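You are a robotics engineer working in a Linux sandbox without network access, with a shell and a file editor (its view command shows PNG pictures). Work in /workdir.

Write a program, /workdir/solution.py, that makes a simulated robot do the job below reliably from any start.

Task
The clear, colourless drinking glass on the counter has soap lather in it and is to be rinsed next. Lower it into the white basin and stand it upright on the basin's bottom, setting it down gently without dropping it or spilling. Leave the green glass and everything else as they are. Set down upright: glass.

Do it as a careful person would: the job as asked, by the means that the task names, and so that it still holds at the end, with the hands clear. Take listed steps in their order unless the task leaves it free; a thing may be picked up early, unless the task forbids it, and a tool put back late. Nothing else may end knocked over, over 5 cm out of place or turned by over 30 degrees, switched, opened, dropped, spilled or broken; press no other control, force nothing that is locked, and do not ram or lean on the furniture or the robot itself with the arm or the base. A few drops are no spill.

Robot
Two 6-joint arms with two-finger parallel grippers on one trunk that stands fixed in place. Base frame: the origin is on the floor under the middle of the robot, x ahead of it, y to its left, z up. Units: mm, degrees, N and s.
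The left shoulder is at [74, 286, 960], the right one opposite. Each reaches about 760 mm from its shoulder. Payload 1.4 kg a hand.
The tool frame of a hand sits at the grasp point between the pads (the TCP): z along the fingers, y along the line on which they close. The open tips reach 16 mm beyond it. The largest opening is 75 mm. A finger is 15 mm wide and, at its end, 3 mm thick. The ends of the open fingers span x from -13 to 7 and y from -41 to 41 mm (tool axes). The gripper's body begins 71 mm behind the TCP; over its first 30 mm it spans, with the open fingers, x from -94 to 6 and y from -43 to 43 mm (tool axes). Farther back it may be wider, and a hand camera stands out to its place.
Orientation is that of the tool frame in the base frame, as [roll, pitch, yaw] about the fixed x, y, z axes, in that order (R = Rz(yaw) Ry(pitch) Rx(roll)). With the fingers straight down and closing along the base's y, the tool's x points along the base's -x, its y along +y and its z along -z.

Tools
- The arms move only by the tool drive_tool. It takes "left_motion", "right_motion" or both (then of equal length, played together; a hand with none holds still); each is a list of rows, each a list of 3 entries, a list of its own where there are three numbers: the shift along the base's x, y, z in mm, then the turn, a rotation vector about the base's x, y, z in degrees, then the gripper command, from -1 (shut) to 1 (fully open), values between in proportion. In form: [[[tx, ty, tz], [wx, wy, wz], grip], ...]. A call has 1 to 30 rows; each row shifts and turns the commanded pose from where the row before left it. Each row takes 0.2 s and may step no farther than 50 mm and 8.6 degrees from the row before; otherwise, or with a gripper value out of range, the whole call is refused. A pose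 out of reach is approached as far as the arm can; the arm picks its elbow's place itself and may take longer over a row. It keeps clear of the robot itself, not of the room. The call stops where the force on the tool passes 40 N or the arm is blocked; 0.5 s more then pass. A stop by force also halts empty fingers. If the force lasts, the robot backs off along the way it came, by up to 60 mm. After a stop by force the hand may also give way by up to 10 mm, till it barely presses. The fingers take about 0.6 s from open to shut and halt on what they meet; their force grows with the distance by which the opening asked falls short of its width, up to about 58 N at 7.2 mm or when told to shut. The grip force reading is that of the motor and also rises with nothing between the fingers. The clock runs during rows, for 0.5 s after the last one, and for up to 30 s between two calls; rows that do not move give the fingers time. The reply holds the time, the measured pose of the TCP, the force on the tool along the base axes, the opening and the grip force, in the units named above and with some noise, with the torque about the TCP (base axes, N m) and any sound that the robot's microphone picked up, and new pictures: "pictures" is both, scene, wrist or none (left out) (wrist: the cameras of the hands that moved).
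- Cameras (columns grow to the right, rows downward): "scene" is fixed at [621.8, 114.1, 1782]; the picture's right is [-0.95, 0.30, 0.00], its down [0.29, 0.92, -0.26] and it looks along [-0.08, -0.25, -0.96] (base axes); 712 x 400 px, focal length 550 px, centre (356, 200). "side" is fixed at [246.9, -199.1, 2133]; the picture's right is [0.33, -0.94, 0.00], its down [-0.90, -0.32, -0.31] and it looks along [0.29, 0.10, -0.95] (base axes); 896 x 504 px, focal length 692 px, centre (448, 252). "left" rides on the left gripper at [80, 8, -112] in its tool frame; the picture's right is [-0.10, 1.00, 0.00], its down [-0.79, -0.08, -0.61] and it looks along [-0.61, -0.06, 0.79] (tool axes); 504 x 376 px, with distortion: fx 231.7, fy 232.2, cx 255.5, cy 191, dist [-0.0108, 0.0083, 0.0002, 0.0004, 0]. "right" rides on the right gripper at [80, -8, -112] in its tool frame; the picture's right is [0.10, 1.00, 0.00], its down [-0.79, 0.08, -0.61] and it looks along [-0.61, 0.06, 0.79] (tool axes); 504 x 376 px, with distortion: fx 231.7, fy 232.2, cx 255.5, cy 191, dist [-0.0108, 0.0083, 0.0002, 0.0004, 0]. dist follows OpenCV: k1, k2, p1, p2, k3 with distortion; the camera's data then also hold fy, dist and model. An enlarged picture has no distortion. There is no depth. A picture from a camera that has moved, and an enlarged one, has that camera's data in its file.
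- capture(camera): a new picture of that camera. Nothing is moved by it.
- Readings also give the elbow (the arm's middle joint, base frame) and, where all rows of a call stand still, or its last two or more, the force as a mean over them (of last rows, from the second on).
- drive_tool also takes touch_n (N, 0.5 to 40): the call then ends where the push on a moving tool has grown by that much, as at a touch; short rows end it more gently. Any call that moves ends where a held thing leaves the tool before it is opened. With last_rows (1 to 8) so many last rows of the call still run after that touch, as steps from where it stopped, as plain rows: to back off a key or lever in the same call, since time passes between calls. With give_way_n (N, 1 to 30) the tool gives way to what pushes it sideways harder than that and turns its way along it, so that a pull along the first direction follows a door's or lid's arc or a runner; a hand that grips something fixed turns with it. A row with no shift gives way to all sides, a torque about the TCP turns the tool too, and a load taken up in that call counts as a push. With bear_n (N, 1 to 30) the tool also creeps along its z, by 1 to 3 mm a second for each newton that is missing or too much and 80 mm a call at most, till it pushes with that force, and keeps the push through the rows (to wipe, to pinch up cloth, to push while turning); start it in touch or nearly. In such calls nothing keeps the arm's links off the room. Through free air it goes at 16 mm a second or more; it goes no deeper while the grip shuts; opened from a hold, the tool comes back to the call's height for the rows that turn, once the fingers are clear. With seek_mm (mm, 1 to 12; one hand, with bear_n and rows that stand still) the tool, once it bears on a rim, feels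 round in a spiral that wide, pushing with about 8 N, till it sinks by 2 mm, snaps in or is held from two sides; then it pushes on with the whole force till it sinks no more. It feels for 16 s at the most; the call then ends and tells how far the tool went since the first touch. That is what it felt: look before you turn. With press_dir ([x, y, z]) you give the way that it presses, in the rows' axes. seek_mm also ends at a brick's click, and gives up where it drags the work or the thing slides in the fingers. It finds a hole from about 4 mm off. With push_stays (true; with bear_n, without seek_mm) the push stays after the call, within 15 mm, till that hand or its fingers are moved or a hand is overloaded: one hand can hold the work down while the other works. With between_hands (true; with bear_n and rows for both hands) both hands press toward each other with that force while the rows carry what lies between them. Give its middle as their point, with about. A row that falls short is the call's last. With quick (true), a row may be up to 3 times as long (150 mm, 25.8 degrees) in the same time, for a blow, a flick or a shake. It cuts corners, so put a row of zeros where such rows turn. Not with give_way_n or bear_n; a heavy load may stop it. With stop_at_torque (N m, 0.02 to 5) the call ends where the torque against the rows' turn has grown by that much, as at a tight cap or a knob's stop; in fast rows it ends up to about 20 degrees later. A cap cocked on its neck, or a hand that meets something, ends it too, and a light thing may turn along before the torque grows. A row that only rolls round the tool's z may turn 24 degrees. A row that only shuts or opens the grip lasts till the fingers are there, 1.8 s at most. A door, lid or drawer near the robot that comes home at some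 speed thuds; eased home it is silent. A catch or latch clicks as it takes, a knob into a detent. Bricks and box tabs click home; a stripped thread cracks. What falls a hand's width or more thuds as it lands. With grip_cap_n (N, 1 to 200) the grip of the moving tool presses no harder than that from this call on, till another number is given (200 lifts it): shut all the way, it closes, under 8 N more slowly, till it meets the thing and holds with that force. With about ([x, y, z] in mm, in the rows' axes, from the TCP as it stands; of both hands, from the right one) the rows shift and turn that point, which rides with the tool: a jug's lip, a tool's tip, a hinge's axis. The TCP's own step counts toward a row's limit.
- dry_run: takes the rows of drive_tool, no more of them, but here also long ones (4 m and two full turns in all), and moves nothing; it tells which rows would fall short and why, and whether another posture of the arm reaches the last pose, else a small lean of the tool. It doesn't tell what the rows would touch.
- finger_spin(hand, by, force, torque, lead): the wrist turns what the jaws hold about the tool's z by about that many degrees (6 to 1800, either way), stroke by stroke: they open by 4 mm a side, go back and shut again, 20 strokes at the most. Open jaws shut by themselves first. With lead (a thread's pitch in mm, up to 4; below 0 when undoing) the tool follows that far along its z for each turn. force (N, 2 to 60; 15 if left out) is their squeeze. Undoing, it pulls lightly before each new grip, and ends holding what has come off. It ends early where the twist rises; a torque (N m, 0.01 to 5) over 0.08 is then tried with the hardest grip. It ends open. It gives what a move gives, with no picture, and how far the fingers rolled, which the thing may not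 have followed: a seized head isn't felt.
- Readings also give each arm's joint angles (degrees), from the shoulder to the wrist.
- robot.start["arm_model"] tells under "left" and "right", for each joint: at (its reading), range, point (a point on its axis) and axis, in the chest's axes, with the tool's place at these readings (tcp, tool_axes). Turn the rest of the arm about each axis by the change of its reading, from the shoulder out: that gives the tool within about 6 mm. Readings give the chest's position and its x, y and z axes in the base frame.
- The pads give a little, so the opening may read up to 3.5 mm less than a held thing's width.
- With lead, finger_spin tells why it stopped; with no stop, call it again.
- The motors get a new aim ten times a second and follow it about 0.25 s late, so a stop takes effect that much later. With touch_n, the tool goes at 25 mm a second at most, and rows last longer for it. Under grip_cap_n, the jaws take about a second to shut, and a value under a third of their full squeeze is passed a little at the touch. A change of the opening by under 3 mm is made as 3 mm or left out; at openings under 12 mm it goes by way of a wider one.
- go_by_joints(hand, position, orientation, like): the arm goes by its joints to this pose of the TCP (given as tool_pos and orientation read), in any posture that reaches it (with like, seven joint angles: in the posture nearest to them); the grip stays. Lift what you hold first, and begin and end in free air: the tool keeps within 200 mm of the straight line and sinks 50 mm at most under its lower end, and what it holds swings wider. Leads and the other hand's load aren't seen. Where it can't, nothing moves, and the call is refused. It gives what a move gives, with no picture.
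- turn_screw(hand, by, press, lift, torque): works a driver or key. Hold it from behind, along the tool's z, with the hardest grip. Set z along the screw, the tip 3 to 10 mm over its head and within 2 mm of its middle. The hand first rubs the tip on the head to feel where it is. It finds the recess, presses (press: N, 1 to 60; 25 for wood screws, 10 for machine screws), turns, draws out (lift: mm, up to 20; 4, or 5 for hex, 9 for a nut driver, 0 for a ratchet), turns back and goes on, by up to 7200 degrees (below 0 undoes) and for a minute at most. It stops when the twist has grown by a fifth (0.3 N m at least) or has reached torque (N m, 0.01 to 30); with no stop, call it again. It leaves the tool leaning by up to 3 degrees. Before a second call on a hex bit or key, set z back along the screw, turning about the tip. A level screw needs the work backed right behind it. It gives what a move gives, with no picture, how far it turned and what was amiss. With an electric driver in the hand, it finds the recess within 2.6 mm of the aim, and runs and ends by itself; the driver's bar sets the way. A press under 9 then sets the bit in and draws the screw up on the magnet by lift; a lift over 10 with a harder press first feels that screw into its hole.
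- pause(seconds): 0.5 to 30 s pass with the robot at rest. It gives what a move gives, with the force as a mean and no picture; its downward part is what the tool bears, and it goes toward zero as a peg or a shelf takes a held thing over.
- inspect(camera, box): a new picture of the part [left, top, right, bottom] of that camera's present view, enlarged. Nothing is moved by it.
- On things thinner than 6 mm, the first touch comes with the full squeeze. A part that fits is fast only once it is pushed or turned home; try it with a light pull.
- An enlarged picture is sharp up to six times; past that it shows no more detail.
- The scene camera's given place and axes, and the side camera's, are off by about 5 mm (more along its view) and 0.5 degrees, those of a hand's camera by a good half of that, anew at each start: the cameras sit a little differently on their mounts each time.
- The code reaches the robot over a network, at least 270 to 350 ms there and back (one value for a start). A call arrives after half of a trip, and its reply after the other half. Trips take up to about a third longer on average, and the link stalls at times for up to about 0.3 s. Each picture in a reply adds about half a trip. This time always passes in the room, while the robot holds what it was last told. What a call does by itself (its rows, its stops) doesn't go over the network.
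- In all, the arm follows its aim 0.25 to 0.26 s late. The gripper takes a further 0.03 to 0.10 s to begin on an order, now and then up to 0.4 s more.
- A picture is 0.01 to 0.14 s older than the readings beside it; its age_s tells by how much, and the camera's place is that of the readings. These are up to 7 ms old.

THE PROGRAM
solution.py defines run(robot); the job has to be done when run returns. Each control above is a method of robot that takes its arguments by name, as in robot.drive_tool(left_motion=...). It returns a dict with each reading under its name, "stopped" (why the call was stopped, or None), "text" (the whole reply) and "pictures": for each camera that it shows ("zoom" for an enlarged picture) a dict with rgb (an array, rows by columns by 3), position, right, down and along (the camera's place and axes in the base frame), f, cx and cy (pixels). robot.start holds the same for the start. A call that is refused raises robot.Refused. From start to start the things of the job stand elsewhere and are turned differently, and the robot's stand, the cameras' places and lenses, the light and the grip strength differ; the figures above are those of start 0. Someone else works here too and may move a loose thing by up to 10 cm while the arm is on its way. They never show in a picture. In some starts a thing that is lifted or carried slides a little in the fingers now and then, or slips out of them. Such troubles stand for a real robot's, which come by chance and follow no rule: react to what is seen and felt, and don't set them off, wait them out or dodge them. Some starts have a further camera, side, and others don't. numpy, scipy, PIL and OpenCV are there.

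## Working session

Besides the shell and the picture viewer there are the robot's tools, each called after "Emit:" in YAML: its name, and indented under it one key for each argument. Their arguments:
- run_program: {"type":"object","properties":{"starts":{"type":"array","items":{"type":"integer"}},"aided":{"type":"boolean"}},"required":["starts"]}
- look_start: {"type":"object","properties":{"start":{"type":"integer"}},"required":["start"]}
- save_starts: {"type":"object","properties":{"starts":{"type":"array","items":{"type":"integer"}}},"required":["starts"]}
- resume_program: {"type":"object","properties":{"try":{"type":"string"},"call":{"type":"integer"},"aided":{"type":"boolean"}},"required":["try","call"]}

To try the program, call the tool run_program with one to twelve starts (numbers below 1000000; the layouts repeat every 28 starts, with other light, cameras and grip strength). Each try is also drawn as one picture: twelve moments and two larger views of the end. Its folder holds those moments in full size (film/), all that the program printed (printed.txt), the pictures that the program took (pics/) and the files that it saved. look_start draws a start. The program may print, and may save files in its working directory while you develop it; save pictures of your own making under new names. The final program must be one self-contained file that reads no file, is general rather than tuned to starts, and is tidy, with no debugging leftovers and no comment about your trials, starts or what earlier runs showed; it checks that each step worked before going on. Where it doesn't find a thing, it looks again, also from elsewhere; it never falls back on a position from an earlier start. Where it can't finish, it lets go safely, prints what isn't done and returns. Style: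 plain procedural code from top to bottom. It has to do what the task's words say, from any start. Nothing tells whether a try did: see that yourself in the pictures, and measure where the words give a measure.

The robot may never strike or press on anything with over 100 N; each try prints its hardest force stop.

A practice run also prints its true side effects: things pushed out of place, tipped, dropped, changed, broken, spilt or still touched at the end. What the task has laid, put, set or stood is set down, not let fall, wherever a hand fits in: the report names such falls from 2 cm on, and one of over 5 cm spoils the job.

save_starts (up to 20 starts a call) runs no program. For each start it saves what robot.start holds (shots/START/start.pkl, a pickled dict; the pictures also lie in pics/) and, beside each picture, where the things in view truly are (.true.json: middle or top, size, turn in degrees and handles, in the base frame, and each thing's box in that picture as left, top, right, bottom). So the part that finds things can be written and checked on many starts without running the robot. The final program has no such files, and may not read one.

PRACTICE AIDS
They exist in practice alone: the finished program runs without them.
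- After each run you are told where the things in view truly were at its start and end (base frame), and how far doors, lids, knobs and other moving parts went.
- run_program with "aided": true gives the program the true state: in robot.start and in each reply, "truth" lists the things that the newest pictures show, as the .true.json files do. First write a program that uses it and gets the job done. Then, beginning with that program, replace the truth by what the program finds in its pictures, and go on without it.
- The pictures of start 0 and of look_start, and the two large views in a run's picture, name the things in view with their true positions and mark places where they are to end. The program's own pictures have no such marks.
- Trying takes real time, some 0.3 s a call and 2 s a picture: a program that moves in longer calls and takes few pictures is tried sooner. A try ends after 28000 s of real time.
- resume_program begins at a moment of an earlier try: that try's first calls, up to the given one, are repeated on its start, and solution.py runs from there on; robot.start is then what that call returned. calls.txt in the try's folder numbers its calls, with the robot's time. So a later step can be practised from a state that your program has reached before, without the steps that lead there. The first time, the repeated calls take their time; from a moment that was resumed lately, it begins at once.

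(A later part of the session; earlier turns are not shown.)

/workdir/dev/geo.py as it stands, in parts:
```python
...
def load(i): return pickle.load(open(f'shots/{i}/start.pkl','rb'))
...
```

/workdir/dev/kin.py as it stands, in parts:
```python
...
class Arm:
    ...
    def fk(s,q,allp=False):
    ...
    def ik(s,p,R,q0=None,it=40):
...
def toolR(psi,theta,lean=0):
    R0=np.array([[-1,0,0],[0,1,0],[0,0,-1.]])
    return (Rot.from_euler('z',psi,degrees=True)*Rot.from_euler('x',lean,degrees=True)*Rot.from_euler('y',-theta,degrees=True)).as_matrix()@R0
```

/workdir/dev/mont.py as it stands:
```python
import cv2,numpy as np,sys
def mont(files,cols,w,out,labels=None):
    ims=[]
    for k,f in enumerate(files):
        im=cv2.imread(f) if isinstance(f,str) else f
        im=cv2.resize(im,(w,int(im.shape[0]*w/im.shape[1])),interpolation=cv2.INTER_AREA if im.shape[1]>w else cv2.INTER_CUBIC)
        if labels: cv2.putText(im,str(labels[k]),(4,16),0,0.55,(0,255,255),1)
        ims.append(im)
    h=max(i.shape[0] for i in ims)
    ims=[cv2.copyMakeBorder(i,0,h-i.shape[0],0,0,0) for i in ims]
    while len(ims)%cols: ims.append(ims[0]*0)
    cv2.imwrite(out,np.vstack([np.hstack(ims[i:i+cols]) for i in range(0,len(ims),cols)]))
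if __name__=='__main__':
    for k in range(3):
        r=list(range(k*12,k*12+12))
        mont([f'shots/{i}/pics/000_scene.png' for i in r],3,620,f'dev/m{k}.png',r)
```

```bash
cd /workdir; d=$(ls -d runs/* | tail -1); echo $d; cat $d/printed.txt | cut -c1-260
```

```text
runs/004_start0
 left t 2.4 at [475.2 151.6 992.7] err [-4.8  1.6  2.7] rot [-0.  -0.1  0.2] F [0.2, 0.0, 0.1] w 0.0 44.2 None
 left t 4.6 at [651.2 126.  908.8] err [ 1.2 -4.   8.8] rot [ 0.3 -1.6  0.7] F [-8.4, 2.0, 0.4] w 0.0 44.5 None
clock: 4.6
left_tool_pos: [651.2, 126.0, 908.8]
left_orientation: [177.8, 45.5, 119.1]
left_force: [-8.4, 2.0, 0.4]
left_wrist_torque: [-0.02, -0.09, 0.04]
left_grip_width: 0.0
left_finger_force: 44.5
left_joint angles: [10.5, 67.9, 0.0, 22.4, 55.0, 58.5, -39.3]
left_elbow: [320.0, 252.0, 1058.8]
left hand out of reach, approached as far as the arm can: row 7 (row 7: the arm is stretched; short by 5.0 mm and 1.0 degrees)
right_tool_pos: [296.2, -151.7, 990.7]
right_orientation: [179.6, -0.1, -179.8]
right_force: [-0.5, -0.1, 0.2]
right_wrist_torque: [0.04, -0.01, 0.01]
right_grip_width: 75.0
right_finger_force: 0.2
right_joint angles: [27.7, 9.8, 0.0, 91.5, 78.6, 89.6, 27.6]
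right_elbow: [117.2, -270.0, 1219.9]
left joints allow a turn about the tool's z of: [0.0, 0.0]
chest position: [-0.0, -0.0, 960.0]
chest axes: [[1.0, 0.0, 0.0], [0.0, 1.0, 0.0], [0.0, 0.0, 1.0]]
 left t 6.0 at [647.  127.8 899.8] err [-3.  -2.2 -0.2] rot [0.6 0.2 0.5] F [-2.7, 0.4, 0.3] w 0.0 44.5 None
 left t 7.1 at [648.3 130.6 900.8] err [-1.7  0.6  0.8] rot [-0.2  0.2  0.2] F [-1.3, -0.1, 1.4] w 0.0 44.4 None
over left t 8.2 at [650.6 130.3 891.3] err [-33.7  17.5 145. ] rot [-0.2  0.3  0.2] F [1.3, -0.5, -0.6] w 0.0 44.6 None
over left t 9.9 at [661.9 125.3 788.6] err [-22.4  12.5  52.3] rot [0.2 2.  0.1] F [0.0, 0.7, -1.8] w 0.0 44.3 None
probe left t 11.7 at [670.  123.5 787.5] err [-14.3  10.7 116.2] rot [-0.2 -0.4  0. ] F [0.7, -0.1, -2.9] w 0.0 44.3 stopped in row 5 (left hand): the force on the tool changed by as much as was asked; the commanded pose now lies on the row's line, as far alon
   TIP [675.7 113.7 776.3] [10.1, 82.9, 0.0, 19.8, 44.1, 57.1, -39.9]
clock: 11.7
left_tool_pos: [670.0, 123.5, 787.5]
left_orientation: [179.7, 45.4, 119.8]
left_force: [0.7, -0.1, -2.9]
left_wrist_torque: [-0.02, -0.02, 0.0]
left_grip_width: 0.0
left_finger_force: 44.3
left_joint angles: [10.1, 82.9, 0.0, 19.8, 44.1, 57.1, -39.9]
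left_elbow: [338.0, 249.9, 993.1]
right_tool_pos: [296.3, -151.8, 990.7]
right_orientation: [179.6, -0.1, -179.8]
right_force: [0.2, 0.2, 0.0]
right_wrist_torque: [-0.01, 0.01, -0.01]
right_grip_width: 75.0
right_finger_force: 0.0
right_joint angles: [27.7, 9.8, 0.0, 91.5, 78.6, 89.6, 27.6]
right_elbow: [117.2, -270.0, 1219.9]
left joints allow a turn about the tool's z of: [70.0, 0.0]
chest position: [-0.0, -0.0, 960.0]
chest axes: [[1.0, 0.0, 0.0], [0.0, 1.0, 0.0], [0.0, 0.0, 1.0]]
stopped in row 5 (left hand): the force on the tool changed by as much as was asked; the commanded pose now lies on the row's line, as far along as the tool got
up left t 14.0 at [668.4 123.9 808.5] err [ -1.6   0.4 -19. ] rot [-0.3 -0.5  0.1] F [4.9, -1.2, -2.2] w 0.0 44.2 None
over left t 15.4 at [722.6 113.7 777.9] err [11.9  1.4 33.7] rot [-0.3 -3.  -0.2] F [-4.7, 2.3, 3.6] w 0.0 44.2 None
over left t 16.7 at [703.  115.1 714.4] err [ -7.7   2.8 -19.8] rot [0.5 2.  0.2] F [-10.3, 2.4, 4.5] w 0.0 44.4 None
probe left t 18.1 at [703.9 115.7 714.6] err [-6.8  3.4 45.4] rot [0.5 1.9 0.2] F [2.0, -0.3, 1.0] w 0.0 44.9 stopped in row 2 (left hand): the force on the tool changed by as much as was asked; the commanded pose now lies on the row's line, as far along as th
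   TIP [712.9 106.5 705. ] [10.7, 87.0, 0.0, 34.0, 11.2, 62.8, -21.3]
up left t 19.4 at [701.7 117.1 744.6] err [ -2.2   1.4 -10. ] rot [0.2 1.2 0.2] F [14.1, -2.8, -3.8] w 0.0 45.1 None
over left t 20.7 at [727.3 111.9 769.5] err [-13.4  -0.4  25.3] rot [-0.5 -2.5 -0. ] F [-10.1, 2.2, 2.4] w 0.0 44.3 None
over left t 21.8 at [721.9 113.  753.6] err [-18.8   0.7  19.4] rot [-0.2 -0.6  0. ] F [-1.2, -0.2, 1.8] w 0.0 44.1 None
probe left t 23.4 at [715.  113.2 729. ] err [-25.7   0.9  59.8] rot [ 0.1  1.2 -0.2] F [-1.2, 0.4, -1.7] w 0.0 45.3 None
   TIP [724.1 103.9 719.6] [10.6, 95.5, 0.0, 13.5, 22.5, 62.3, -21.4]
up left t 24.9 at [718.7 111.7 769.1] err [ 3.7 -1.5  0.1] rot [-0.2 -1.1  0.2] F [15.2, -2.4, -4.9] w 0.0 45.2 None
over left t 26.4 at [700.2 147.6 775.3] err [ 15.9 -22.2  29. ] rot [-3.3 -4.1  6.2] F [-8.0, 0.9, 2.6] w 0.0 44.7 None
over left t 27.7 at [693.8 151.2 762.6] err [  9.5 -18.6  26.3] rot [-2.3 -3.1  4.4] F [-5.9, 1.2, 3.5] w 0.0 44.4 None
probe left t 29.3 at [694.8 152.1 761.3] err [ 10.5 -17.7  90. ] rot [-2.4 -3.3  4.3] F [1.6, -0.5, -0.9] w 0.0 44.4 stopped in row 3 (left hand): the force on the tool changed by as much as was asked; the commanded pose now lies on the row's line, as far alon
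   TIP [701.8 142.3 750.8] [7.0, 88.3, 0.0, 16.8, 37.1, 56.4, -37.5]
up left t 30.3 at [691.6 152.6 757.2] err [ -3.2   0.5 -44.1] rot [-2.3 -2.6  4.4] F [-0.1, -0.1, -0.7] w 0.0 44.7 None
over left t 31.4 at [690.9 161.5 761.3] err [  6.6 -48.3  15. ] rot [-1.7 -2.7  3.5] F [-1.9, 1.2, -0.2] w 0.0 44.3 None
over left t 32.4 at [690.8 178.7 759.8] err [  6.5 -31.1  23.5] rot [-1.4 -3.   2.9] F [-2.2, -0.8, 0.7] w 0.0 44.8 None
probe left t 33.7 at [690.  178.5 755.7] err [  5.7 -31.3  84.4] rot [-1.4 -2.8  2.9] F [-4.6, 0.1, -0.4] w 0.0 44.5 stopped in row 2 (left hand): the force on the tool changed by as much as was asked; the commanded pose now lies on the row's line, as far alon
   TIP [696.7 168.8 744.9] [4.5, 86.5, 0.0, 20.7, 38.1, 54.9, -42.0]
up left t 34.8 at [689.9 178.6 762.6] err [ -0.1   0.1 -33.1] rot [-1.2 -2.8  2.7] F [-4.8, 0.0, 2.0] w 0.0 44.6 None
over left t 36.0 at [687.4 170.5 760.9] err [  3.1 110.7  14.6] rot [-1.2 -2.4  2.5] F [-8.4, 1.4, 2.4] w 0.0 44.3 None
over left t 37.0 at [687.  149.6 765.1] err [ 2.7 89.8 28.8] rot [-1.3 -2.8  1.8] F [0.7, 0.7, 0.7] w 0.0 44.1 None
probe left t 38.6 at [685.1 145.5 752.5] err [ 0.8 85.7 81.2] rot [-1.2 -2.5  2. ] F [3.0, 0.0, -0.9] w 0.0 44.5 stopped in row 4 (left hand): the force on the tool changed by as much as was asked; the commanded pose now lies on the row's line, as far along as
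   TIP [691.6 135.7 741.7] [7.8, 87.1, 0.0, 20.1, 37.2, 56.4, -39.9]
up left t 39.7 at [683.8 145.3 755.5] err [ -1.3  -0.2 -37. ] rot [-1.1 -2.2  2. ] F [8.6, -1.2, -4.4] w 0.0 44.7 None
over left t 41.4 at [684.8  56.2 766.1] err [ 1.4 44.8 21.9] rot [ 2.3 -0.6  0.4] F [0.0, 0.7, 0.2] w 0.0 44.9 None
over left t 42.6 at [678.7  52.2 748.4] err [-4.7 40.8 14.2] rot [2.5 0.9 0.3] F [0.3, 0.1, 0.6] w 0.0 43.8 None
probe left t 44.6 at [676.4  47.3 728.1] err [-7.  35.9 58.9] rot [2.  1.1 0.4] F [-1.3, 0.7, -2.3] w 0.0 44.5 None
   TIP [682.9  36.3 718.4] [16.1, 95.1, 0.0, 13.0, 28.3, 56.8, -30.1]
up left t 45.9 at [679.7  42.8 773.3] err [ 3.3 -4.5  5.2] rot [ 0.  -1.7  0. ] F [8.5, -2.1, -2.3] w 0.0 44.4 None
over left t 47.2 at [678.5  21.3 770.2] err [-4.9 49.9 26. ] rot [-0.4 -0.7 -0.1] F [-8.7, 3.5, 2.3] w 0.0 44.0 None
over left t 48.2 at [680.9  19.2 773.2] err [-2.5 47.8 39. ] rot [-0.7 -1.4 -0.1] F [0.8, -0.1, 0.9] w 0.0 44.4 None
probe left t 50.1 at [671.   16.2 745.5] err [-12.4  44.8  76.3] rot [0.1 1.  0. ] F [0.1, -0.6, -3.9] w 0.0 44.4 stopped in row 5 (left hand): the force on the tool changed by as much as was asked; the commanded pose now lies on the row's line, as far along a
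   TIP [677.4   4.9 736.2] [18.6, 93.4, 0.0, 13.7, 26.8, 57.1, -26.7]
up left t 51.3 at [674.   15.5 789.8] err [ 3.  -0.7  4.3] rot [-0.4 -0.7 -0. ] F [0.3, 0.6, -3.8] w 0.0 44.8 None
over left t 53.6 at [656.5 164.9 757.3] err [ 2.2 -4.9 11. ] rot [-0.4 -1.1 -0.1] F [-7.9, 1.6, -0.6] w 0.0 44.4 None
over left t 54.7 at [659.5 167.8 753. ] err [ 5.2 -2.  16.7] rot [-0.3 -1.8 -0.4] F [5.4, -0.1, 0.4] w 0.0 44.0 None
probe left t 56.1 at [657.8 168.5 748.5] err [ 3.5 -1.3 77.2] rot [-0.2 -1.2 -0.4] F [1.3, 0.0, 0.2] w 0.0 44.2 stopped in row 2 (left hand): the force on the tool changed by as much as was asked; the commanded pose now lies on the row's line, as far along as 
   TIP [663.6 158.6 737.3] [5.8, 74.4, 0.0, 45.8, 28.4, 54.7, -44.8]
up left t 57.4 at [653.2 169.8 774.9] err [ -4.6   1.3 -13.6] rot [-0.1  1.  -0. ] F [2.5, 0.5, -2.5] w 0.0 44.4 None
over left t 58.8 at [659.1 114.4 765.3] err [ 4.8  1.6 19. ] rot [-0.2 -1.5 -0.3] F [-10.9, 1.6, 1.2] w 0.0 45.0 None
over left t 59.9 at [654.7 114.  734.9] err [ 0.4  1.2 -1.4] rot [ 0.2  0.1 -0. ] F [-12.9, 2.8, 2.7] w 0.0 44.6 None
probe left t 61.1 at [654.9 113.6 736. ] err [ 0.6  0.8 64.7] rot [0.2 0.  0.1] F [-2.3, 0.6, 0.2] w 0.0 44.5 stopped in row 2 (left hand): the force on the tool changed by as much as was asked; the commanded pose now lies on the row's line, as far along as th
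   TIP [660.6 103.9 724.6] [11.5, 78.5, 0.0, 40.5, 27.6, 58.2, -38.7]
up left t 62.4 at [652.9 113.7 768.9] err [-2.   0.1 -7.1] rot [0.2 0.4 0.1] F [6.3, -0.2, -2.1] w 0.0 44.4 None
over left t 63.7 at [657.   57.3 758.5] err [ 2.7 -2.5 12.2] rot [-0.1 -0.5 -0.2] F [-12.3, 4.5, 1.6] w 0.0 44.7 None
over left t 64.8 at [656.3  57.9 740.5] err [ 2.  -1.9  4.2] rot [-0.3 -0.3  0.1] F [9.0, -2.8, -1.2] w 0.0 44.4 None
probe left t 66.0 at [654.   58.5 737.4] err [-0.3 -1.3 66.1] rot [-0.1  0.2  0.2] F [-0.4, 0.0, -0.3] w 0.0 44.2 stopped in row 2 (left hand): the force on the tool changed by as much as was asked; the commanded pose now lies on the row's line, as far along a
   TIP [659.7  48.7 726.1] [16.8, 84.6, 0.0, 28.1, 31.2, 61.0, -33.3]
up left t 67.2 at [649.9  61.3 762.2] err [ -4.1   2.8 -15.2] rot [0.3 1.6 0.3] F [5.3, -2.3, -3.0] w 0.0 44.4 None
over left t 69.2 at [626.1 167.9 751.4] err [ 1.8 -1.9  5.1] rot [ 0.1 -0.2  0.3] F [4.7, -1.0, -0.2] w 0.0 44.1 None
over left t 70.5 at [628.9 168.3 749.2] err [ 4.6 -1.5 12.9] rot [-0.2 -1.7 -0. ] F [-10.2, -0.3, 3.4] w 0.0 44.3 None
probe left t 72.0 at [627.7 167.7 745.5] err [ 3.4 -2.1 74.2] rot [-0.2 -1.5 -0.1] F [-0.2, 0.2, 0.3] w 0.0 44.7 stopped in row 4 (left hand): the force on the tool changed by as much as was asked; the commanded pose now lies on the row's line, as far along as
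   TIP [633.6 157.9 734.4] [6.2, 65.4, 0.0, 65.4, 17.2, 55.1, -44.1]
up left t 73.5 at [624.9 166.3 776.6] err [-2.8 -1.4 -8.9] rot [-0.   0.9 -0.1] F [-7.2, 0.1, -0.5] w 0.0 44.7 None
over left t 75.1 at [629.5  63.8 759. ] err [ 5.2  4.  12.7] rot [-0.2 -0.9 -0.4] F [-2.0, 1.5, 1.2] w 0.0 44.3 None
over left t 76.2 at [630.   60.6 742. ] err [5.7 0.8 5.7] rot [-0.3 -1.2  0.3] F [0.4, 1.0, 1.4] w 0.0 44.5 None
probe left t 78.0 at [628.1  59.4 735.8] err [ 3.8 -0.4 64.5] rot [-0.4 -1.3  0.3] F [-1.1, -0.1, 0.5] w 0.0 44.8 stopped in row 5 (left hand): the force on the tool changed by as much as was asked; the commanded pose now lies on the row's line, as far along a
   TIP [634.1  49.6 724.7] [17.6, 71.6, 0.0, 56.1, 14.5, 61.7, -32.7]
up left t 79.3 at [623.1  60.8 760.9] err [ -5.    1.4 -14.9] rot [ 0.5  1.1 -0. ] F [-0.5, -0.4, -2.6] w 0.0 45.0 None
```

```bash
cd /workdir; cat > dev/lib1.py <<'E'
import numpy as np, cv2, pickle
np.set_printoptions(precision=1,suppress=True,linewidth=200)
def pose(r,h):
    return np.array(r[h+'_tool_pos'],float),Rot.from_euler('xyz',r[h+'_orientation'],degrees=True).as_matrix()
def rv(R): return np.degrees(Rot.from_matrix(R).as_rotvec())
S={}
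LOG=[]
def init(robot):
    S['r']=robot.start; S['arm']={h:Arm(pickle.load(open('/workdir/shots/0/start.pkl','rb')) if 'arm_model' not in robot.start else robot.start,h) for h in('left','right')}
    S['cmd']={h:pose(robot.start,h) for h in('left','right')}
def go(robot,h,p,R,grip,step=30,astep=6,pics='none',hold=0,tag='',quiet=False,**kw):
    p0,R0=S['cmd'][h]
    p=np.asarray(p,float)
    d=p-p0; w=rv(R@R0.T)
    n=int(max(1,np.ceil(np.linalg.norm(d)/step),np.ceil(np.linalg.norm(w)/astep)))
    n=min(n,30-hold)
    rows=[[list(d/n),list(w/n),grip]]*n+[[[0,0,0],[0,0,0],grip]]*hold
    r=robot.drive_tool(**{h+'_motion':rows},pictures=pics,**kw); S['r']=r
    S['cmd'][h]=(p,R)
    p1,R1=pose(r,h)
    q=np.array(r[h+'_joint angles'])[J]; qc,e=S['arm'][h].ik(p,R,q)
    if not quiet: print(tag,'at',p1,'err',p1-p,'dq',q-qc,'el',q[2],'F',r[h+'_force'],'w',r[h+'_grip_width'],r['stopped'] or '', 'REACH' if 'reach' in r['text'] else '')
    LOG.append({k:v for k,v in r.items() if k!='pictures'}|{'tag':tag,'qc':qc,'q':q,'h':h,'cmd':(p,R)})
    return r
def proj(p,P):
    d=np.asarray(P,float)-p['position']
    z=d@p['along']
    return np.array([p['cx']+p['f']*(d@p['right'])/z,p['cy']+p['f']*(d@p['down'])/z]),z
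def zoom(robot,p,cam,P,half):
    uv,z=proj(p,P); h=half*p['f']/z
    H,W=p['rgb'].shape[:2]
    box=[int(max(0,uv[0]-h)),int(max(0,uv[1]-h)),int(min(W,uv[0]+h)),int(min(H,uv[1]+h))]
    return robot.inspect(camera=cam,box=box)
E
cat > dev/e2.py <<'E'
def run(robot):
    init(robot)
    go(robot,'left',[480,150,990],toolR(-30,30),-1)
    R=toolR(-55,50)
    go(robot,'left',[600,150,900],R,-1)
    for z in (880,870,865,860,855,850,855,860,865,870,875,880,885,890,860): go(robot,'left',[600,150,z],R,-1,tag='z%d'%z,step=10)
    for k in range(2): go(robot,'left',[600,150,860],R,-1,tag='wait',hold=8)
    go(robot,'left',[650,160,800],R,-1)
    for z in range(740,640,-10): go(robot,'left',[650,160,z],R,-1,tag='z%d'%z,step=5,hold=3)
    robot.capture(camera='side');robot.capture(camera='left')
    go(robot,'left',[650,160,780],R,-1)
    pickle.dump(LOG,open('log_e2.pkl','wb'))
E
cat dev/kin.py dev/lib1.py dev/e2.py > solution.py
```

```text
(no output)
```

Emit:
run_program:
  starts: [0]

```text
start 0: the program ran to its end; ended at 52 s after 33 calls; force stops 0; side effects: none; picture: runs/005_start0/film.png
truly, at the start (base frame, mm): glass middle [706.0, -319.0, 862.0], turned 35.0 degrees; basin middle [667.0, 103.0, 719.0], turned -90.0 degrees; microfibre cloth middle [534.0, -227.0, 827.0], its own corners [[467.0, -148.0, 821.0], [465.0, -161.0, 823.0], [461.0, -159.0, 827.0], [472.0, -151.0, 831.0]], 27% lying open; notice card middle [477.0, -420.0, 820.0], turned -90.0 degrees; glass middle [686.0, -191.0, 857.0], turned -80.0 degrees
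truly, at the end (base frame, mm): glass middle [706.0, -319.0, 862.0], turned 35.0 degrees; basin middle [667.0, 103.0, 719.0], turned -90.0 degrees; drain stopper middle [628.0, 102.0, 669.0], turned to 90.0 degrees (shut 0.0, open 90.0); microfibre cloth middle [534.0, -227.0, 827.0], its own corners [[467.0, -148.0, 821.0], [465.0, -161.0, 823.0], [461.0, -159.0, 827.0], [472.0, -151.0, 831.0]], 27% lying open; temperature lever middle [872.0, 106.0, 953.0], turned to -3.0 degrees (shut -45.0, open 45.0); tap lever middle [859.0, 106.0, 970.0], turned to -0.0 degrees (shut 0.0, open 25.0); glass middle [686.0, -191.0, 857.0], turned -80.0 degrees; notice card middle [477.0, -420.0, 820.0], turned -90.0 degrees; left cupboard door middle [432.0, 159.0, 387.0], turned to 0.0 degrees (shut 0.0, open 90.0)
truly, parts that move: drain stopper turns from 0 (shut) to 90 (open) degrees: 90 at the start, 90 to 90 on the way, 90 at the end; tap lever turns from 0 (shut) to 25 (open) degrees: -0 at the start, -0 to -0 on the way, -0 at the end; temperature lever turns from -45 (shut) to 45 (open) degrees: -3 at the start, -3 to -3 on the way, -3 at the end; left cupboard door turns from 0 (shut) to 90 (open) degrees: 0 at the start, 0 to 0 on the way, 0 at the end
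0.4 857.2] err [-3.2  0.4 -7.8] dq [ 0.2  0.3  0.8 -0.4  0.5  0.3] el 80.3 F [3.6, -1.3, -1.5] w 0.0  
z870 at [597.4 150.1 860.2] err [-2.6  0.1 -9.8] dq [ 0.2  0.6  0.6 -0.4  0.6  0.3] el 79.6 F [-1.2, -0.2, -2.1] w 0.0  
z875 at [595.9 150.4 861.9] err [ -4.1   0.4 -13.1] dq [ 0.2  0.8  1.  -0.7  0.6  0.3] el 79.5 F [1.1, -0.1, -2.2] w 0.0  
z880 at [596.2 150.5 867.6] err [ -3.8   0.5 -12.4] dq [ 0.1  0.7  1.1 -0.6  0.5  0.3] el 79.0 F [-0.1, -0.6, -3.1] w 0.0  
z885 at [596.9 150.7 871.5] err [ -3.1   0.7 -13.5] dq [ 0.1  0.9  0.8 -0.5  0.5  0.2] el 78.1 F [-5.3, 1.0, -2.2] w 0.0  
z890 at [596.8 151.  877.7] err [ -3.2   1.  -12.3] dq [ 0.1  0.8  0.9 -0.5  0.5  0.2] el 77.6 F [-0.6, -1.0, -3.7] w 0.0  
z860 at [602.4 149.9 871.6] err [ 2.4 -0.1 11.6] dq [ 0.1 -1.1 -0.4  0.4  0.5  0.2] el 79.6 F [0.1, -0.7, 2.1] w 0.0  
wait at [602.2 149.9 871.3] err [ 2.2 -0.1 11.3] dq [ 0.1 -1.1 -0.4  0.4  0.5  0.2] el 79.6 F [0.1, 0.5, 2.3] w 0.0  
wait at [602.2 149.8 870.8] err [ 2.2 -0.2 10.8] dq [ 0.1 -1.1 -0.4  0.4  0.5  0.2] el 79.6 F [-0.7, -0.5, 1.7] w 0.0  
 at [651.1 159.8 807.4] err [ 1.1 -0.2  7.4] dq [ 0.1 -1.2  0.9 -0.5  0.5  0.2] el 62.3 F [-12.7, 0.6, 1.8] w 0.0  
z740 at [651.8 160.2 750.3] err [ 1.8  0.2 10.3] dq [ 0.1 -1.4  0.5  0.3  0.5  0.2] el 62.6 F [-1.8, -0.6, 1.9] w 0.0  
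z730 at [647.8 160.4 732.8] err [-2.2  0.4  2.8] dq [ 0.1 -0.8  0.7  0.4  0.5  0.2] el 62.5 F [-7.7, -0.2, 2.0] w 0.0  
z720 at [650.2 160.  728. ] err [0.2 0.  8. ] dq [ 0.1 -1.4  1.1 -0.1  0.5  0.2] el 62.4 F [-3.2, -0.4, 1.5] w 0.0  
z710 at [647.8 160.3 715.9] err [-2.2  0.3  5.9] dq [ 0.1 -1.6  1.6 -0.1  0.5  0.2] el 62.4 F [-7.5, 0.3, 2.3] w 0.0  
z700 at [653.7 159.9 712.4] err [ 3.7 -0.1 12.4] dq [ 0.1 -1.7  0.8 -0.1  0.5  0.2] el 60.9 F [-5.6, 0.1, 3.1] w 0.0  
z690 at [658.4 159.2 709.9] err [ 8.4 -0.8 19.9] dq [ 0.1 -2.2  0.3 -0.   0.5  0.2] el 59.6 F [-5.1, 0.9, 5.1] w 0.0  
z680 at [663.5 158.8 707.3] err [13.5 -1.2 27.3] dq [ 0.1 -2.7  0.2 -0.6  0.5  0.2] el 58.6 F [-5.3, 0.8, 7.3] w 0.0  
z670 at [668.5 158.  704.3] err [18.5 -2.  34.3] dq [ 0.1 -3.2 -0.  -0.9  0.6  0.2] el 57.3 F [-5.3, -0.2, 8.3] w 0.0  
z660 at [672.7 156.6 701.8] err [22.7 -3.4 41.8] dq [ 0.3 -3.8 -0.6 -0.3  0.8  0.5] el 55.5 F [-6.5, 0.6, 10.0] w 0.0  
z650 at [674.4 157.3 700.3] err [24.4 -2.7 50.3] dq [ 0.3 -4.8 -0.6  1.   1.2  0.8] el 54.1 F [-6.5, -0.1, 13.5] w 0.0  
 at [646.5 157.4 770.8] err [-3.5 -2.6 -9.2] dq [ 0.2  0.7  0.8 -1.  -0.3 -0.3] el 62.9 F [0.1, 0.1, -1.2] w 0.0
```

```bash
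cd /workdir; d=$(ls -d runs/* | tail -1); echo $d; ls $d $d/pics; head -c 3000 $d/printed.txt
```

```text
runs/005_start0
runs/005_start0:
calls.txt
film
film.png
log_e2.pkl
pics
printed.txt
solution.py

runs/005_start0/pics:
000_left.json
000_left.png
000_right.json
000_right.png
000_scene.json
000_scene.png
000_side.json
000_side.png
039_side.json
039_side.png
040_left.json
040_left.png
 at [475.2 151.6 992.7] err [-4.8  1.6  2.7] dq [ 0.  -1.2  1.   0.1  0.1  0.2] el 81.0 F [0.2, 0.0, 0.1] w 0.0  
 at [593.7 149.2 903. ] err [-6.3 -0.8  3. ] dq [ 0.4 -1.5  1.7  0.   0.6  0.4] el 77.1 F [-4.7, 0.6, 2.3] w 0.0  
z880 at [599.5 149.6 888.4] err [-0.5 -0.4  8.4] dq [ 0.2 -1.2  0.3  0.3  0.6  0.3] el 78.2 F [-4.6, -1.1, 2.3] w 0.0  
z870 at [600.6 149.6 877.9] err [ 0.6 -0.4  7.9] dq [ 0.2 -0.9 -0.2  0.4  0.6  0.3] el 78.8 F [2.3, -0.7, 2.2] w 0.0  
z865 at [601.2 148.8 871.9] err [ 1.2 -1.2  6.9] dq [ 0.2 -0.7 -0.4  0.4  0.6  0.3] el 79.1 F [0.6, -0.9, 2.1] w 0.0  
z860 at [600.8 149.1 867.6] err [ 0.8 -0.9  7.6] dq [ 0.2 -0.9 -0.3  0.5  0.6  0.3] el 79.7 F [1.1, -0.2, 1.8] w 0.0  
z855 at [601.1 149.2 862.6] err [ 1.1 -0.8  7.6] dq [ 0.2 -0.8 -0.2  0.3  0.6  0.3] el 80.2 F [-3.7, 0.3, 1.3] w 0.0  
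z850 at [601.5 149.2 858.5] err [ 1.5 -0.8  8.5] dq [ 0.2 -0.8 -0.3  0.4  0.6  0.3] el 80.5 F [-1.3, -0.3, 1.6] w 0.0  
z855 at [601.5 149.3 858.5] err [ 1.5 -0.7  3.5] dq [ 0.2 -0.5  0.1 -0.4  0.6  0.3] el 80.5 F [0.6, -0.5, 0.2] w 0.0  
z860 at [598.9 149.6 857.4] err [-1.1 -0.4 -2.6] dq [ 0.2 -0.1  0.5 -0.4  0.6  0.3] el 80.5 F [-2.3, -0.7, -0.5] w 0.0  
z865 at [596.8 150.4 857.2] err [-3.2  0.4 -7.8] dq [ 0.2  0.3  0.8 -0.4  0.5  0.3] el 80.3 F [3.6, -1.3, -1.5] w 0.0  
z870 at [597.4 150.1 860.2] err [-2.6  0.1 -9.8] dq [ 0.2  0.6  0.6 -0.4  0.6  0.3] el 79.6 F [-1.2, -0.2, -2.1] w 0.0  
z875 at [595.9 150.4 861.9] err [ -4.1   0.4 -13.1] dq [ 0.2  0.8  1.  -0.7  0.6  0.3] el 79.5 F [1.1, -0.1, -2.2] w 0.0  
z880 at [596.2 150.5 867.6] err [ -3.8   0.5 -12.4] dq [ 0.1  0.7  1.1 -0.6  0.5  0.3] el 79.0 F [-0.1, -0.6, -3.1] w 0.0  
z885 at [596.9 150.7 871.5] err [ -3.1   0.7 -13.5] dq [ 0.1  0.9  0.8 -0.5  0.5  0.2] el 78.1 F [-5.3, 1.0, -2.2] w 0.0  
z890 at [596.8 151.  877.7] err [ -3.2   1.  -12.3] dq [ 0.1  0.8  0.9 -0.5  0.5  0.2] el 77.6 F [-0.6, -1.0, -3.7] w 0.0  
z860 at [602.4 149.9 871.6] err [ 2.4 -0.1 11.6] dq [ 0.1 -1.1 -0.4  0.4  0.5  0.2] el 79.6 F [0.1, -0.7, 2.1] w 0.0  
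wait at [602.2 149.9 871.3] err [ 2.2 -0.1 11.3] dq [ 0.1 -1.1 -0.4  0.4  0.5  0.2] el 79.6 F [0.1, 0.5, 2.3] w 0.0  
wait at [602.2 149.8 870.8] err [ 2.2 -0.2 10.8] dq [ 0.1 -1.1 -0.4  0.4  0.5  0.2] el 79.6 F [-0.7, -0.5, 1.7] w 0.0  
 at [651.1 159.8 807.4] err [ 1.1 -0.2  7.4] dq [ 0.1 -1.2  0.9 -0.5  0.5  0.2] el 62.3 F [-12.7, 0.6, 1.8] w 0.0  
z740 at [651.8 160.2 750.3] err [ 1.8  0.2 10.3] dq [ 0.1 -1.4  0.5  0.3  0.5  0.2] el 62.6 F [-1.8, -0.6, 1.9] w 0.0  
z730 at [647.8 160.4 732.8] err [-2.2  0.4  2.8] dq [ 0.1 -0.8  0.7  0.4  0.5  0.2] el 62.5 F [-7.7, -0.2, 2.0] w 0.0  
z720 at [650.2 160.  728. ] err [0.2 0.  8. ] dq [ 0.1 -1.4  1.1 -0.1  0.5  0.2] el 62.4 F [-3.2, -0.4, 1.5] w 0.0  
z710 at [647.8 160.3 715.9] err [-2.2  0.3  5.9] dq [ 0.1 -1.6  1.6 -0.1  0.5  0.2] el 62.4 F [-7.5, 0.3, 2.3] w 0.0  
z700 at [653.7 159.9 712.4] err [ 3.7 -0.1 12.4] dq [ 0.1 -1.7  0.8 -0.1  0.5  0.2] el 60.9 F [-5.6, 0.1, 3.1] w 0.0  
z690 at [658
```

```bash
cd /workdir; python3 -c "
import sys,glob,cv2,numpy as np; sys.path.insert(0,'dev')
from mont import mont
d='runs/005_start0/'
a=cv2.imread(d+'pics/039_side.png')[60:400,150:600]; b=cv2.imread(d+'pics/040_left.png'); c=cv2.imread(sorted(glob.glob(d+'film/*'))[-2])
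g=lambda im:(255*(im/255.)**.7).astype(np.uint8)
mont([g(a),g(b)],2,750,'dev/m.png')"
```

```text
(no output)
```

View /workdir/dev/m.png

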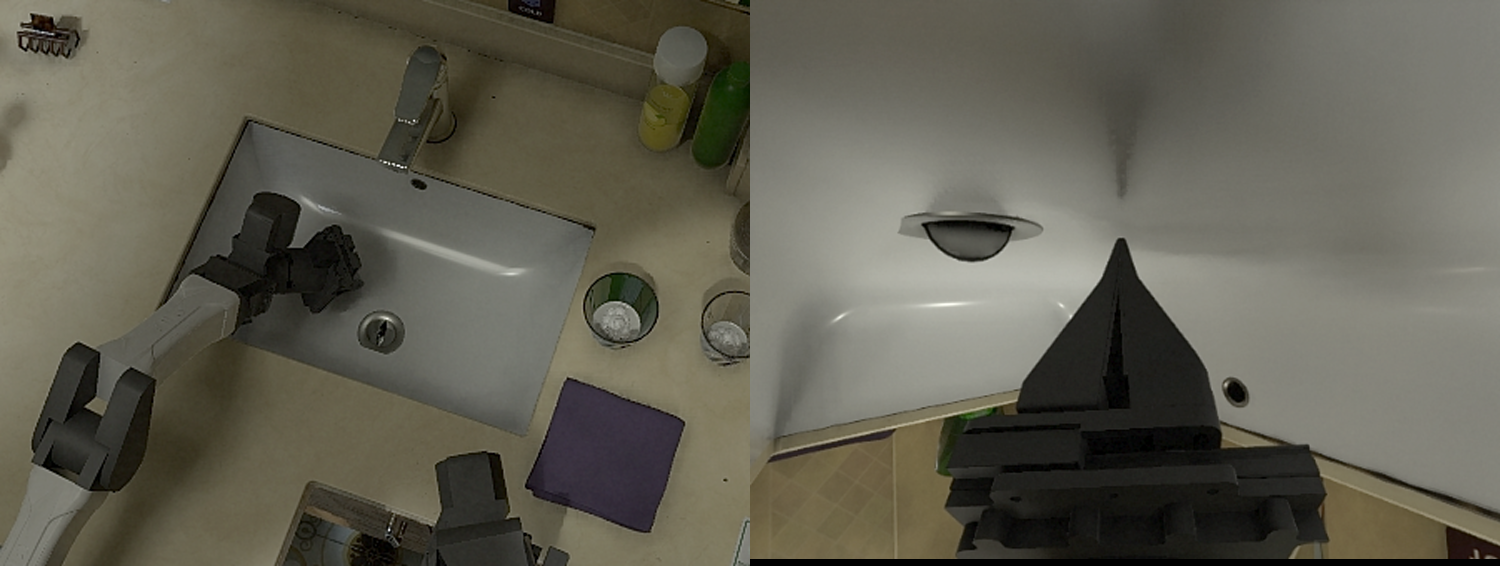

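```bash
cd /workdir; cat >> dev/lib1.py <<'E'
LAG=np.array([0.25,0.9,0.7,0.4,0.5,0.3])
def settle(robot,h,p,R,grip,tol=2.5,n=5,pics='none',tag='',step=30):
    A=S['arm'][h]
    q=np.array(S['r'][h+'_joint angles'])[J]
    qd,e=A.ik(np.array(p,float),R,q)
    qc=qd+LAG*np.clip((qd-q)/0.4,-1,1)
    for k in range(n):
        P,Q=A.fk(qc)
        r=go(robot,h,P,Q,grip,step=step if k==0 else 3,hold=1,quiet=True,tag=tag)
        q=np.array(r[h+'_joint angles'])[J]
        p1,R1=pose(r,h); err=qd-q
        print(tag,k,'err',p1-p,'rot',rv(R1@R.T),'qe',err,r['stopped'] or '')
        if np.linalg.norm(p1-p)<tol: break
        off=qc-q; s=np.sign(err)
        qc=np.where(np.abs(err)<0.15,qc,q+err+s*np.maximum(off*s,LAG*0.8))
    return r
def tr(r,name='glass'):
    return [(t['centre'],t['tilt'],t['foot_top_z']) for t in r['truth'] if t['name']==name and t['size'][2]>80]
E
cat > dev/e3.py <<'E'
def run(robot):
    init(robot)
    g=np.array(tr(robot.start)[0][0]); h='right'
    psi=np.degrees(np.arctan2(g[1]+300+37,g[0]-60)); 
    R=toolR(psi,42,-5); y=toolR(psi,42)[:,1]
    p=np.array([g[0],g[1],904-12])+35*y
    go(robot,h,[450,-250,1020],toolR(psi,25),0)
    for back,up in ((70,60),(40,40),(0,45)):
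        settle(robot,h,p-back*R[:,2]+[0,0,up],R,0.1,tag='pre',n=3)
        r=robot.capture(camera=h)
    settle(robot,h,p,R,0.1,tag='in',step=8)
    r=robot.capture(camera=h); print(tr(r))
    P,Q=S['cmd'][h]
    for w in (-0.3,-0.6,-1):
        r=go(robot,h,P,Q,w,hold=2,tag='close'); print(r['right_finger_force'])
    r=robot.capture(camera=h); print(tr(r))
    r=go(robot,h,P+[0,0,50],Q,-1,step=6,tag='lift',pics='both'); print(tr(r),r['right_finger_force'],r['right_wrist_torque'])
    r=robot.inspect(camera=h,box=[130,30,380,230])
    r=go(robot,h,P+[-120,0,50],Q,-1,step=15,tag='mv',pics='both'); print(tr(r))
    r=go(robot,h,[480,-100,P[2]+50],toolR(30,42,-5),-1,step=15,tag='mv',pics='both'); print(tr(r))
    r=go(robot,h,[450,170,P[2]+50],toolR(50,42,-5),-1,step=15,tag='mv',pics='both'); print(tr(r))
    for z in range(30,-31,-10):
        r=go(robot,h,[450,170,P[2]+z],toolR(50,42,-5),-1,step=4,hold=2,tag='dn')
    r=robot.capture(camera=h); print(tr(r))
    pickle.dump(LOG,open('log.pkl','wb'))
E
sed -i 's/^    init(robot)$/    init(robot)\n    go(robot,"left",[250,330,1000],toolR(0,0),1)/' dev/e3.py
cat dev/kin.py dev/lib1.py dev/e3.py > solution.py
```

```text
(no output)
```

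Emit:
run_program:
  starts: [3]
  aided: true

```text
start 3: the program ran to its end; ended at 56 s after 31 calls; force stops 0; side effects: glass clear is still touched; picture: runs/006_start3/film.png
truly, at the start (base frame, mm): glass middle [690.0, -335.0, 862.0], turned 129.0 degrees; basin middle [667.0, 103.0, 719.0], turned -90.0 degrees; microfibre cloth middle [534.0, -227.0, 827.0], its own corners [[467.0, -148.0, 821.0], [465.0, -161.0, 823.0], [461.0, -159.0, 827.0], [472.0, -151.0, 831.0]], 27% lying open; notice card middle [477.0, -420.0, 820.0], turned -90.0 degrees; glass middle [686.0, -175.0, 857.0], turned -80.0 degrees
truly, at the end (base frame, mm): glass middle [474.0, 148.0, 863.0], turned 174.0 degrees; basin middle [667.0, 103.0, 719.0], turned -90.0 degrees; drain stopper middle [628.0, 102.0, 669.0], turned to 90.0 degrees (shut 0.0, open 90.0); microfibre cloth middle [534.0, -227.0, 827.0], its own corners [[467.0, -148.0, 821.0], [465.0, -161.0, 823.0], [461.0, -159.0, 827.0], [472.0, -151.0, 831.0]], 27% lying open; glass middle [686.0, -175.0, 857.0], turned -80.0 degrees; tap lever middle [859.0, 106.0, 970.0], turned to -0.0 degrees (shut 0.0, open 25.0); temperature lever middle [872.0, 106.0, 953.0], turned to -3.0 degrees (shut -45.0, open 45.0)
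truly, parts that move: foam soap pump slides from 0 (shut) to 15 (open) mm: -0 at the start, -0 to -0 on the way, -0 at the end; socket lid turns from 0 (shut) to 100 (open) degrees: -0 at the start, -0 to -0 on the way, -0 at the end; tap lever turns from 0 (shut) to 25 (open) degrees: -0 at the start, -0 to -0 on the way, -0 at the end; temperature lever turns from -45 (shut) to 45 (open) degrees: -3 at the start, -3 to -3 on the way, -3 at the end; drain stopper turns from 0 (shut) to 90 (open) degrees: 90 at the start, 90 to 90 on the way, 90 at the end
e [ 0.1  0.  -0.6  0.   0.4 -0. ] 
pre 1 err [ 2.8 -1.5  0.8] rot [-0.2 -0.3 -0.1] qe [ 0.1 -0.8  1.4 -0.4 -0.1  0.2] 
pre 2 err [ 0.7 -1.6 -5.2] rot [-0.1  0.2 -0.2] qe [ 0.1 -0.3 -0.5  0.6 -0.1 -0. ] 
pre 0 err [ 0.4  1.9 -0.6] rot [-0.  -0.4  0.3] qe [-0.1  2.5 -5.4  3.3 -0.   0.1] 
in 0 err [-1.3  1.3 -4. ] rot [-0.   0.7  0.2] qe [-0.1 -0.6  0.6 -0.7 -0.   0.1] 
in 1 err [-0.3  1.4 -1.1] rot [-0.1 -0.   0.2] qe [-0.1  0.1 -0.5  0.4 -0.   0.1] 
[([690.0, -335.0, 862.0], 0, [820.0, 904.0])]
close at [ 689.9 -299.   892.7] err [-0.9  1.8 -8.8] dq [ 0.2  1.3 -1.2  1.   0.  -0.2] el 41.3 F [-1.8, -0.7, -2.6] w 26.0  
0.1
close at [ 690.3 -299.2  892.8] err [-0.5  1.6 -8.7] dq [ 0.2  1.3 -1.   0.8  0.1 -0.2] el 41.5 F [6.6, 0.0, -0.2] w 15.2  
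0.4
close at [ 690.8 -300.7  894.8] err [-0.   0.1 -6.7] dq [ 0.1  1.  -0.8  0.4  0.5 -0.3] el 41.7 F [6.7, 0.1, 1.3] w 6.0  
54.6
[([689.0, -329.0, 863.0], 2, [819.0, 906.0])]
lift at [ 684.8 -298.7  941. ] err [ -6.    2.1 -10.5] dq [ 0.2 -2.3  6.2 -1.9  0.  -0.3] el 19.9 F [-5.6, -0.8, -2.0] w 6.0  
[([681.0, -327.0, 908.0], 2, [865.0, 952.0])] 54.5 [-0.03, -0.07, 0.0]
mv at [ 565.3 -300.2  936.3] err [ -5.5   0.6 -15.2] dq [ 0.1  1.6 -0.4  1.9 -0.2 -0.3] el 88.7 F [10.1, 0.3, -0.9] w 6.0  
[([562.0, -332.0, 905.0], 2, [861.0, 949.0])]
mv at [ 474.4 -103.1  938.8] err [ -5.6  -3.1 -12.7] dq [-0.2  1.1  0.2  1.4 -0.3  0.5] el 101.3 F [3.8, 1.3, -1.7] w 6.0  
[([487.0, -134.0, 908.0], 3, [864.0, 952.0])]
mv at [446.1 166.  945. ] err [-3.9 -4.  -6.5] dq [-0.1 -0.1  1.   0.8 -0.3  0.2] el 39.9 F [-7.5, -10.6, -4.6] w 6.0  
[([468.0, 142.0, 913.0], 2, [869.0, 957.0])]
dn at [445.  165.5 918.9] err [ -5.   -4.5 -12.6] dq [-0.   1.1 -0.2  1.9 -0.3  0.2] el 45.5 F [4.0, 3.5, 0.4] w 6.0  
dn at [445.  165.3 905.7] err [ -5.   -4.7 -15.8] dq [-0.   1.2 -0.1  1.6 -0.3  0.2] el 48.4 F [8.5, 9.6, 0.8] w 6.0  
dn at [444.9 165.6 897.4] err [ -5.1  -4.4 -14.1] dq [-0.   1.4 -0.6  2.1 -0.3  0.2] el 50.3 F [3.5, 4.4, -0.1] w 6.0  
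dn at [447.5 168.4 895.6] err [-2.5 -1.6 -5.9] dq [ 0.1  0.8 -0.7  1.3 -0.   0.2] el 52.3 F [4.9, 5.7, 1.0] w 6.0  
dn at [449.2 169.7 894.8] err [-0.8 -0.3  3.3] dq [ 0.1  0.3 -1.6  1.9  0.3  0.1] el 53.3 F [3.1, 5.9, 3.7] w 6.0  
dn at [452.  171.1 894. ] err [ 2.   1.1 12.5] dq [ 0.1 -0.3 -2.   1.7  0.8 -0.1] el 54.7 F [3.9, 4.4, 4.9] w 6.0  
dn at [452.1 170.9 893.5] err [ 2.1  0.9 22. ] dq [ 0.3 -1.2 -2.1  2.2  1.3 -0.1] el 56.1 F [3.7, 5.7, 8.4] w 6.0  
[([474.0, 148.0, 863.0], 2, [819.0, 907.0])]
```

```bash
cd /workdir; d=$(ls -d runs/* | tail -1); echo $d; head -c 2200 $d/printed.txt; python3 -c "
import sys,glob,cv2,numpy as np; sys.path.insert(0,'dev')
from mont import mont
f=sorted(glob.glob('$d/pics/*right.png')+glob.glob('$d/pics/*zoom.png'))[1:]
mont(f,4,480,'dev/m.png',[x[-13:] for x in f])"
```

```text
runs/006_start3
 at [ 249.   330.5 1000.8] err [-1.   0.5  0.8] dq [ 0.2 -0.1 -0.1  0.2  0.6  0.5] el 107.2 F [0.9, -1.2, 0.0] w 75.2  
 at [ 446.2 -248.2 1021.7] err [-3.8  1.8  1.7] dq [ 0.1 -0.6  0.3  0.5 -0.4  0.2] el 81.1 F [0.9, 0.1, 0.4] w 38.0  
pre 0 err [ 2.7 -1.7  1.8] rot [-0.2 -0.7  0. ] qe [ 0.2 -0.   0.1  0.7  0.   0.3] 
pre 1 err [1.3 0.4 0.8] rot [-0.1 -0.3 -0.1] qe [-0.1 -0.   0.1  0.3 -0.2 -0.1] 
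pre 0 err [-1.6  0.8 -3.6] rot [0.3 0.5 0.3] qe [ 0.1  0.  -0.6  0.   0.4 -0. ] 
pre 1 err [ 2.8 -1.5  0.8] rot [-0.2 -0.3 -0.1] qe [ 0.1 -0.8  1.4 -0.4 -0.1  0.2] 
pre 2 err [ 0.7 -1.6 -5.2] rot [-0.1  0.2 -0.2] qe [ 0.1 -0.3 -0.5  0.6 -0.1 -0. ] 
pre 0 err [ 0.4  1.9 -0.6] rot [-0.  -0.4  0.3] qe [-0.1  2.5 -5.4  3.3 -0.   0.1] 
in 0 err [-1.3  1.3 -4. ] rot [-0.   0.7  0.2] qe [-0.1 -0.6  0.6 -0.7 -0.   0.1] 
in 1 err [-0.3  1.4 -1.1] rot [-0.1 -0.   0.2] qe [-0.1  0.1 -0.5  0.4 -0.   0.1] 
[([690.0, -335.0, 862.0], 0, [820.0, 904.0])]
close at [ 689.9 -299.   892.7] err [-0.9  1.8 -8.8] dq [ 0.2  1.3 -1.2  1.   0.  -0.2] el 41.3 F [-1.8, -0.7, -2.6] w 26.0  
0.1
close at [ 690.3 -299.2  892.8] err [-0.5  1.6 -8.7] dq [ 0.2  1.3 -1.   0.8  0.1 -0.2] el 41.5 F [6.6, 0.0, -0.2] w 15.2  
0.4
close at [ 690.8 -300.7  894.8] err [-0.   0.1 -6.7] dq [ 0.1  1.  -0.8  0.4  0.5 -0.3] el 41.7 F [6.7, 0.1, 1.3] w 6.0  
54.6
[([689.0, -329.0, 863.0], 2, [819.0, 906.0])]
lift at [ 684.8 -298.7  941. ] err [ -6.    2.1 -10.5] dq [ 0.2 -2.3  6.2 -1.9  0.  -0.3] el 19.9 F [-5.6, -0.8, -2.0] w 6.0  
[([681.0, -327.0, 908.0], 2, [865.0, 952.0])] 54.5 [-0.03, -0.07, 0.0]
mv at [ 565.3 -300.2  936.3] err [ -5.5   0.6 -15.2] dq [ 0.1  1.6 -0.4  1.9 -0.2 -0.3] el 88.7 F [10.1, 0.3, -0.9] w 6.0  
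[([562.0, -332.0, 905.0], 2, [861.0, 949.0])]
mv at [ 474.4 -103.1  938.8] err [ -5.6  -3.1 -12.7] dq [-0.2  1.1  0.2  1.4 -0.3  0.5] el 101.3 F [3.8, 1.3, -1.7] w 6.0  
[([487.0, -134.0, 908.0], 3, [864.0, 952.0])]
mv at [446.1 166.  945. ] err [-3.9 -4.  -6.5] dq [-0.1 -0.1  1.   0.8 -0.3  0.2] el 39.9 F [-7.5, -10.6, -4.6] w 6.0  
[([468.0, 142.0, 913.0], 2, [869.0, 957.0])]
dn at [445.  165.5 918.9] err [ -5.   -4.5 -12.6] dq [-0.   1.1 -0.2  1.9 -0.3  0.2] el 45.5 F [4.0, 3.5, 0.4] w 6.0  
```

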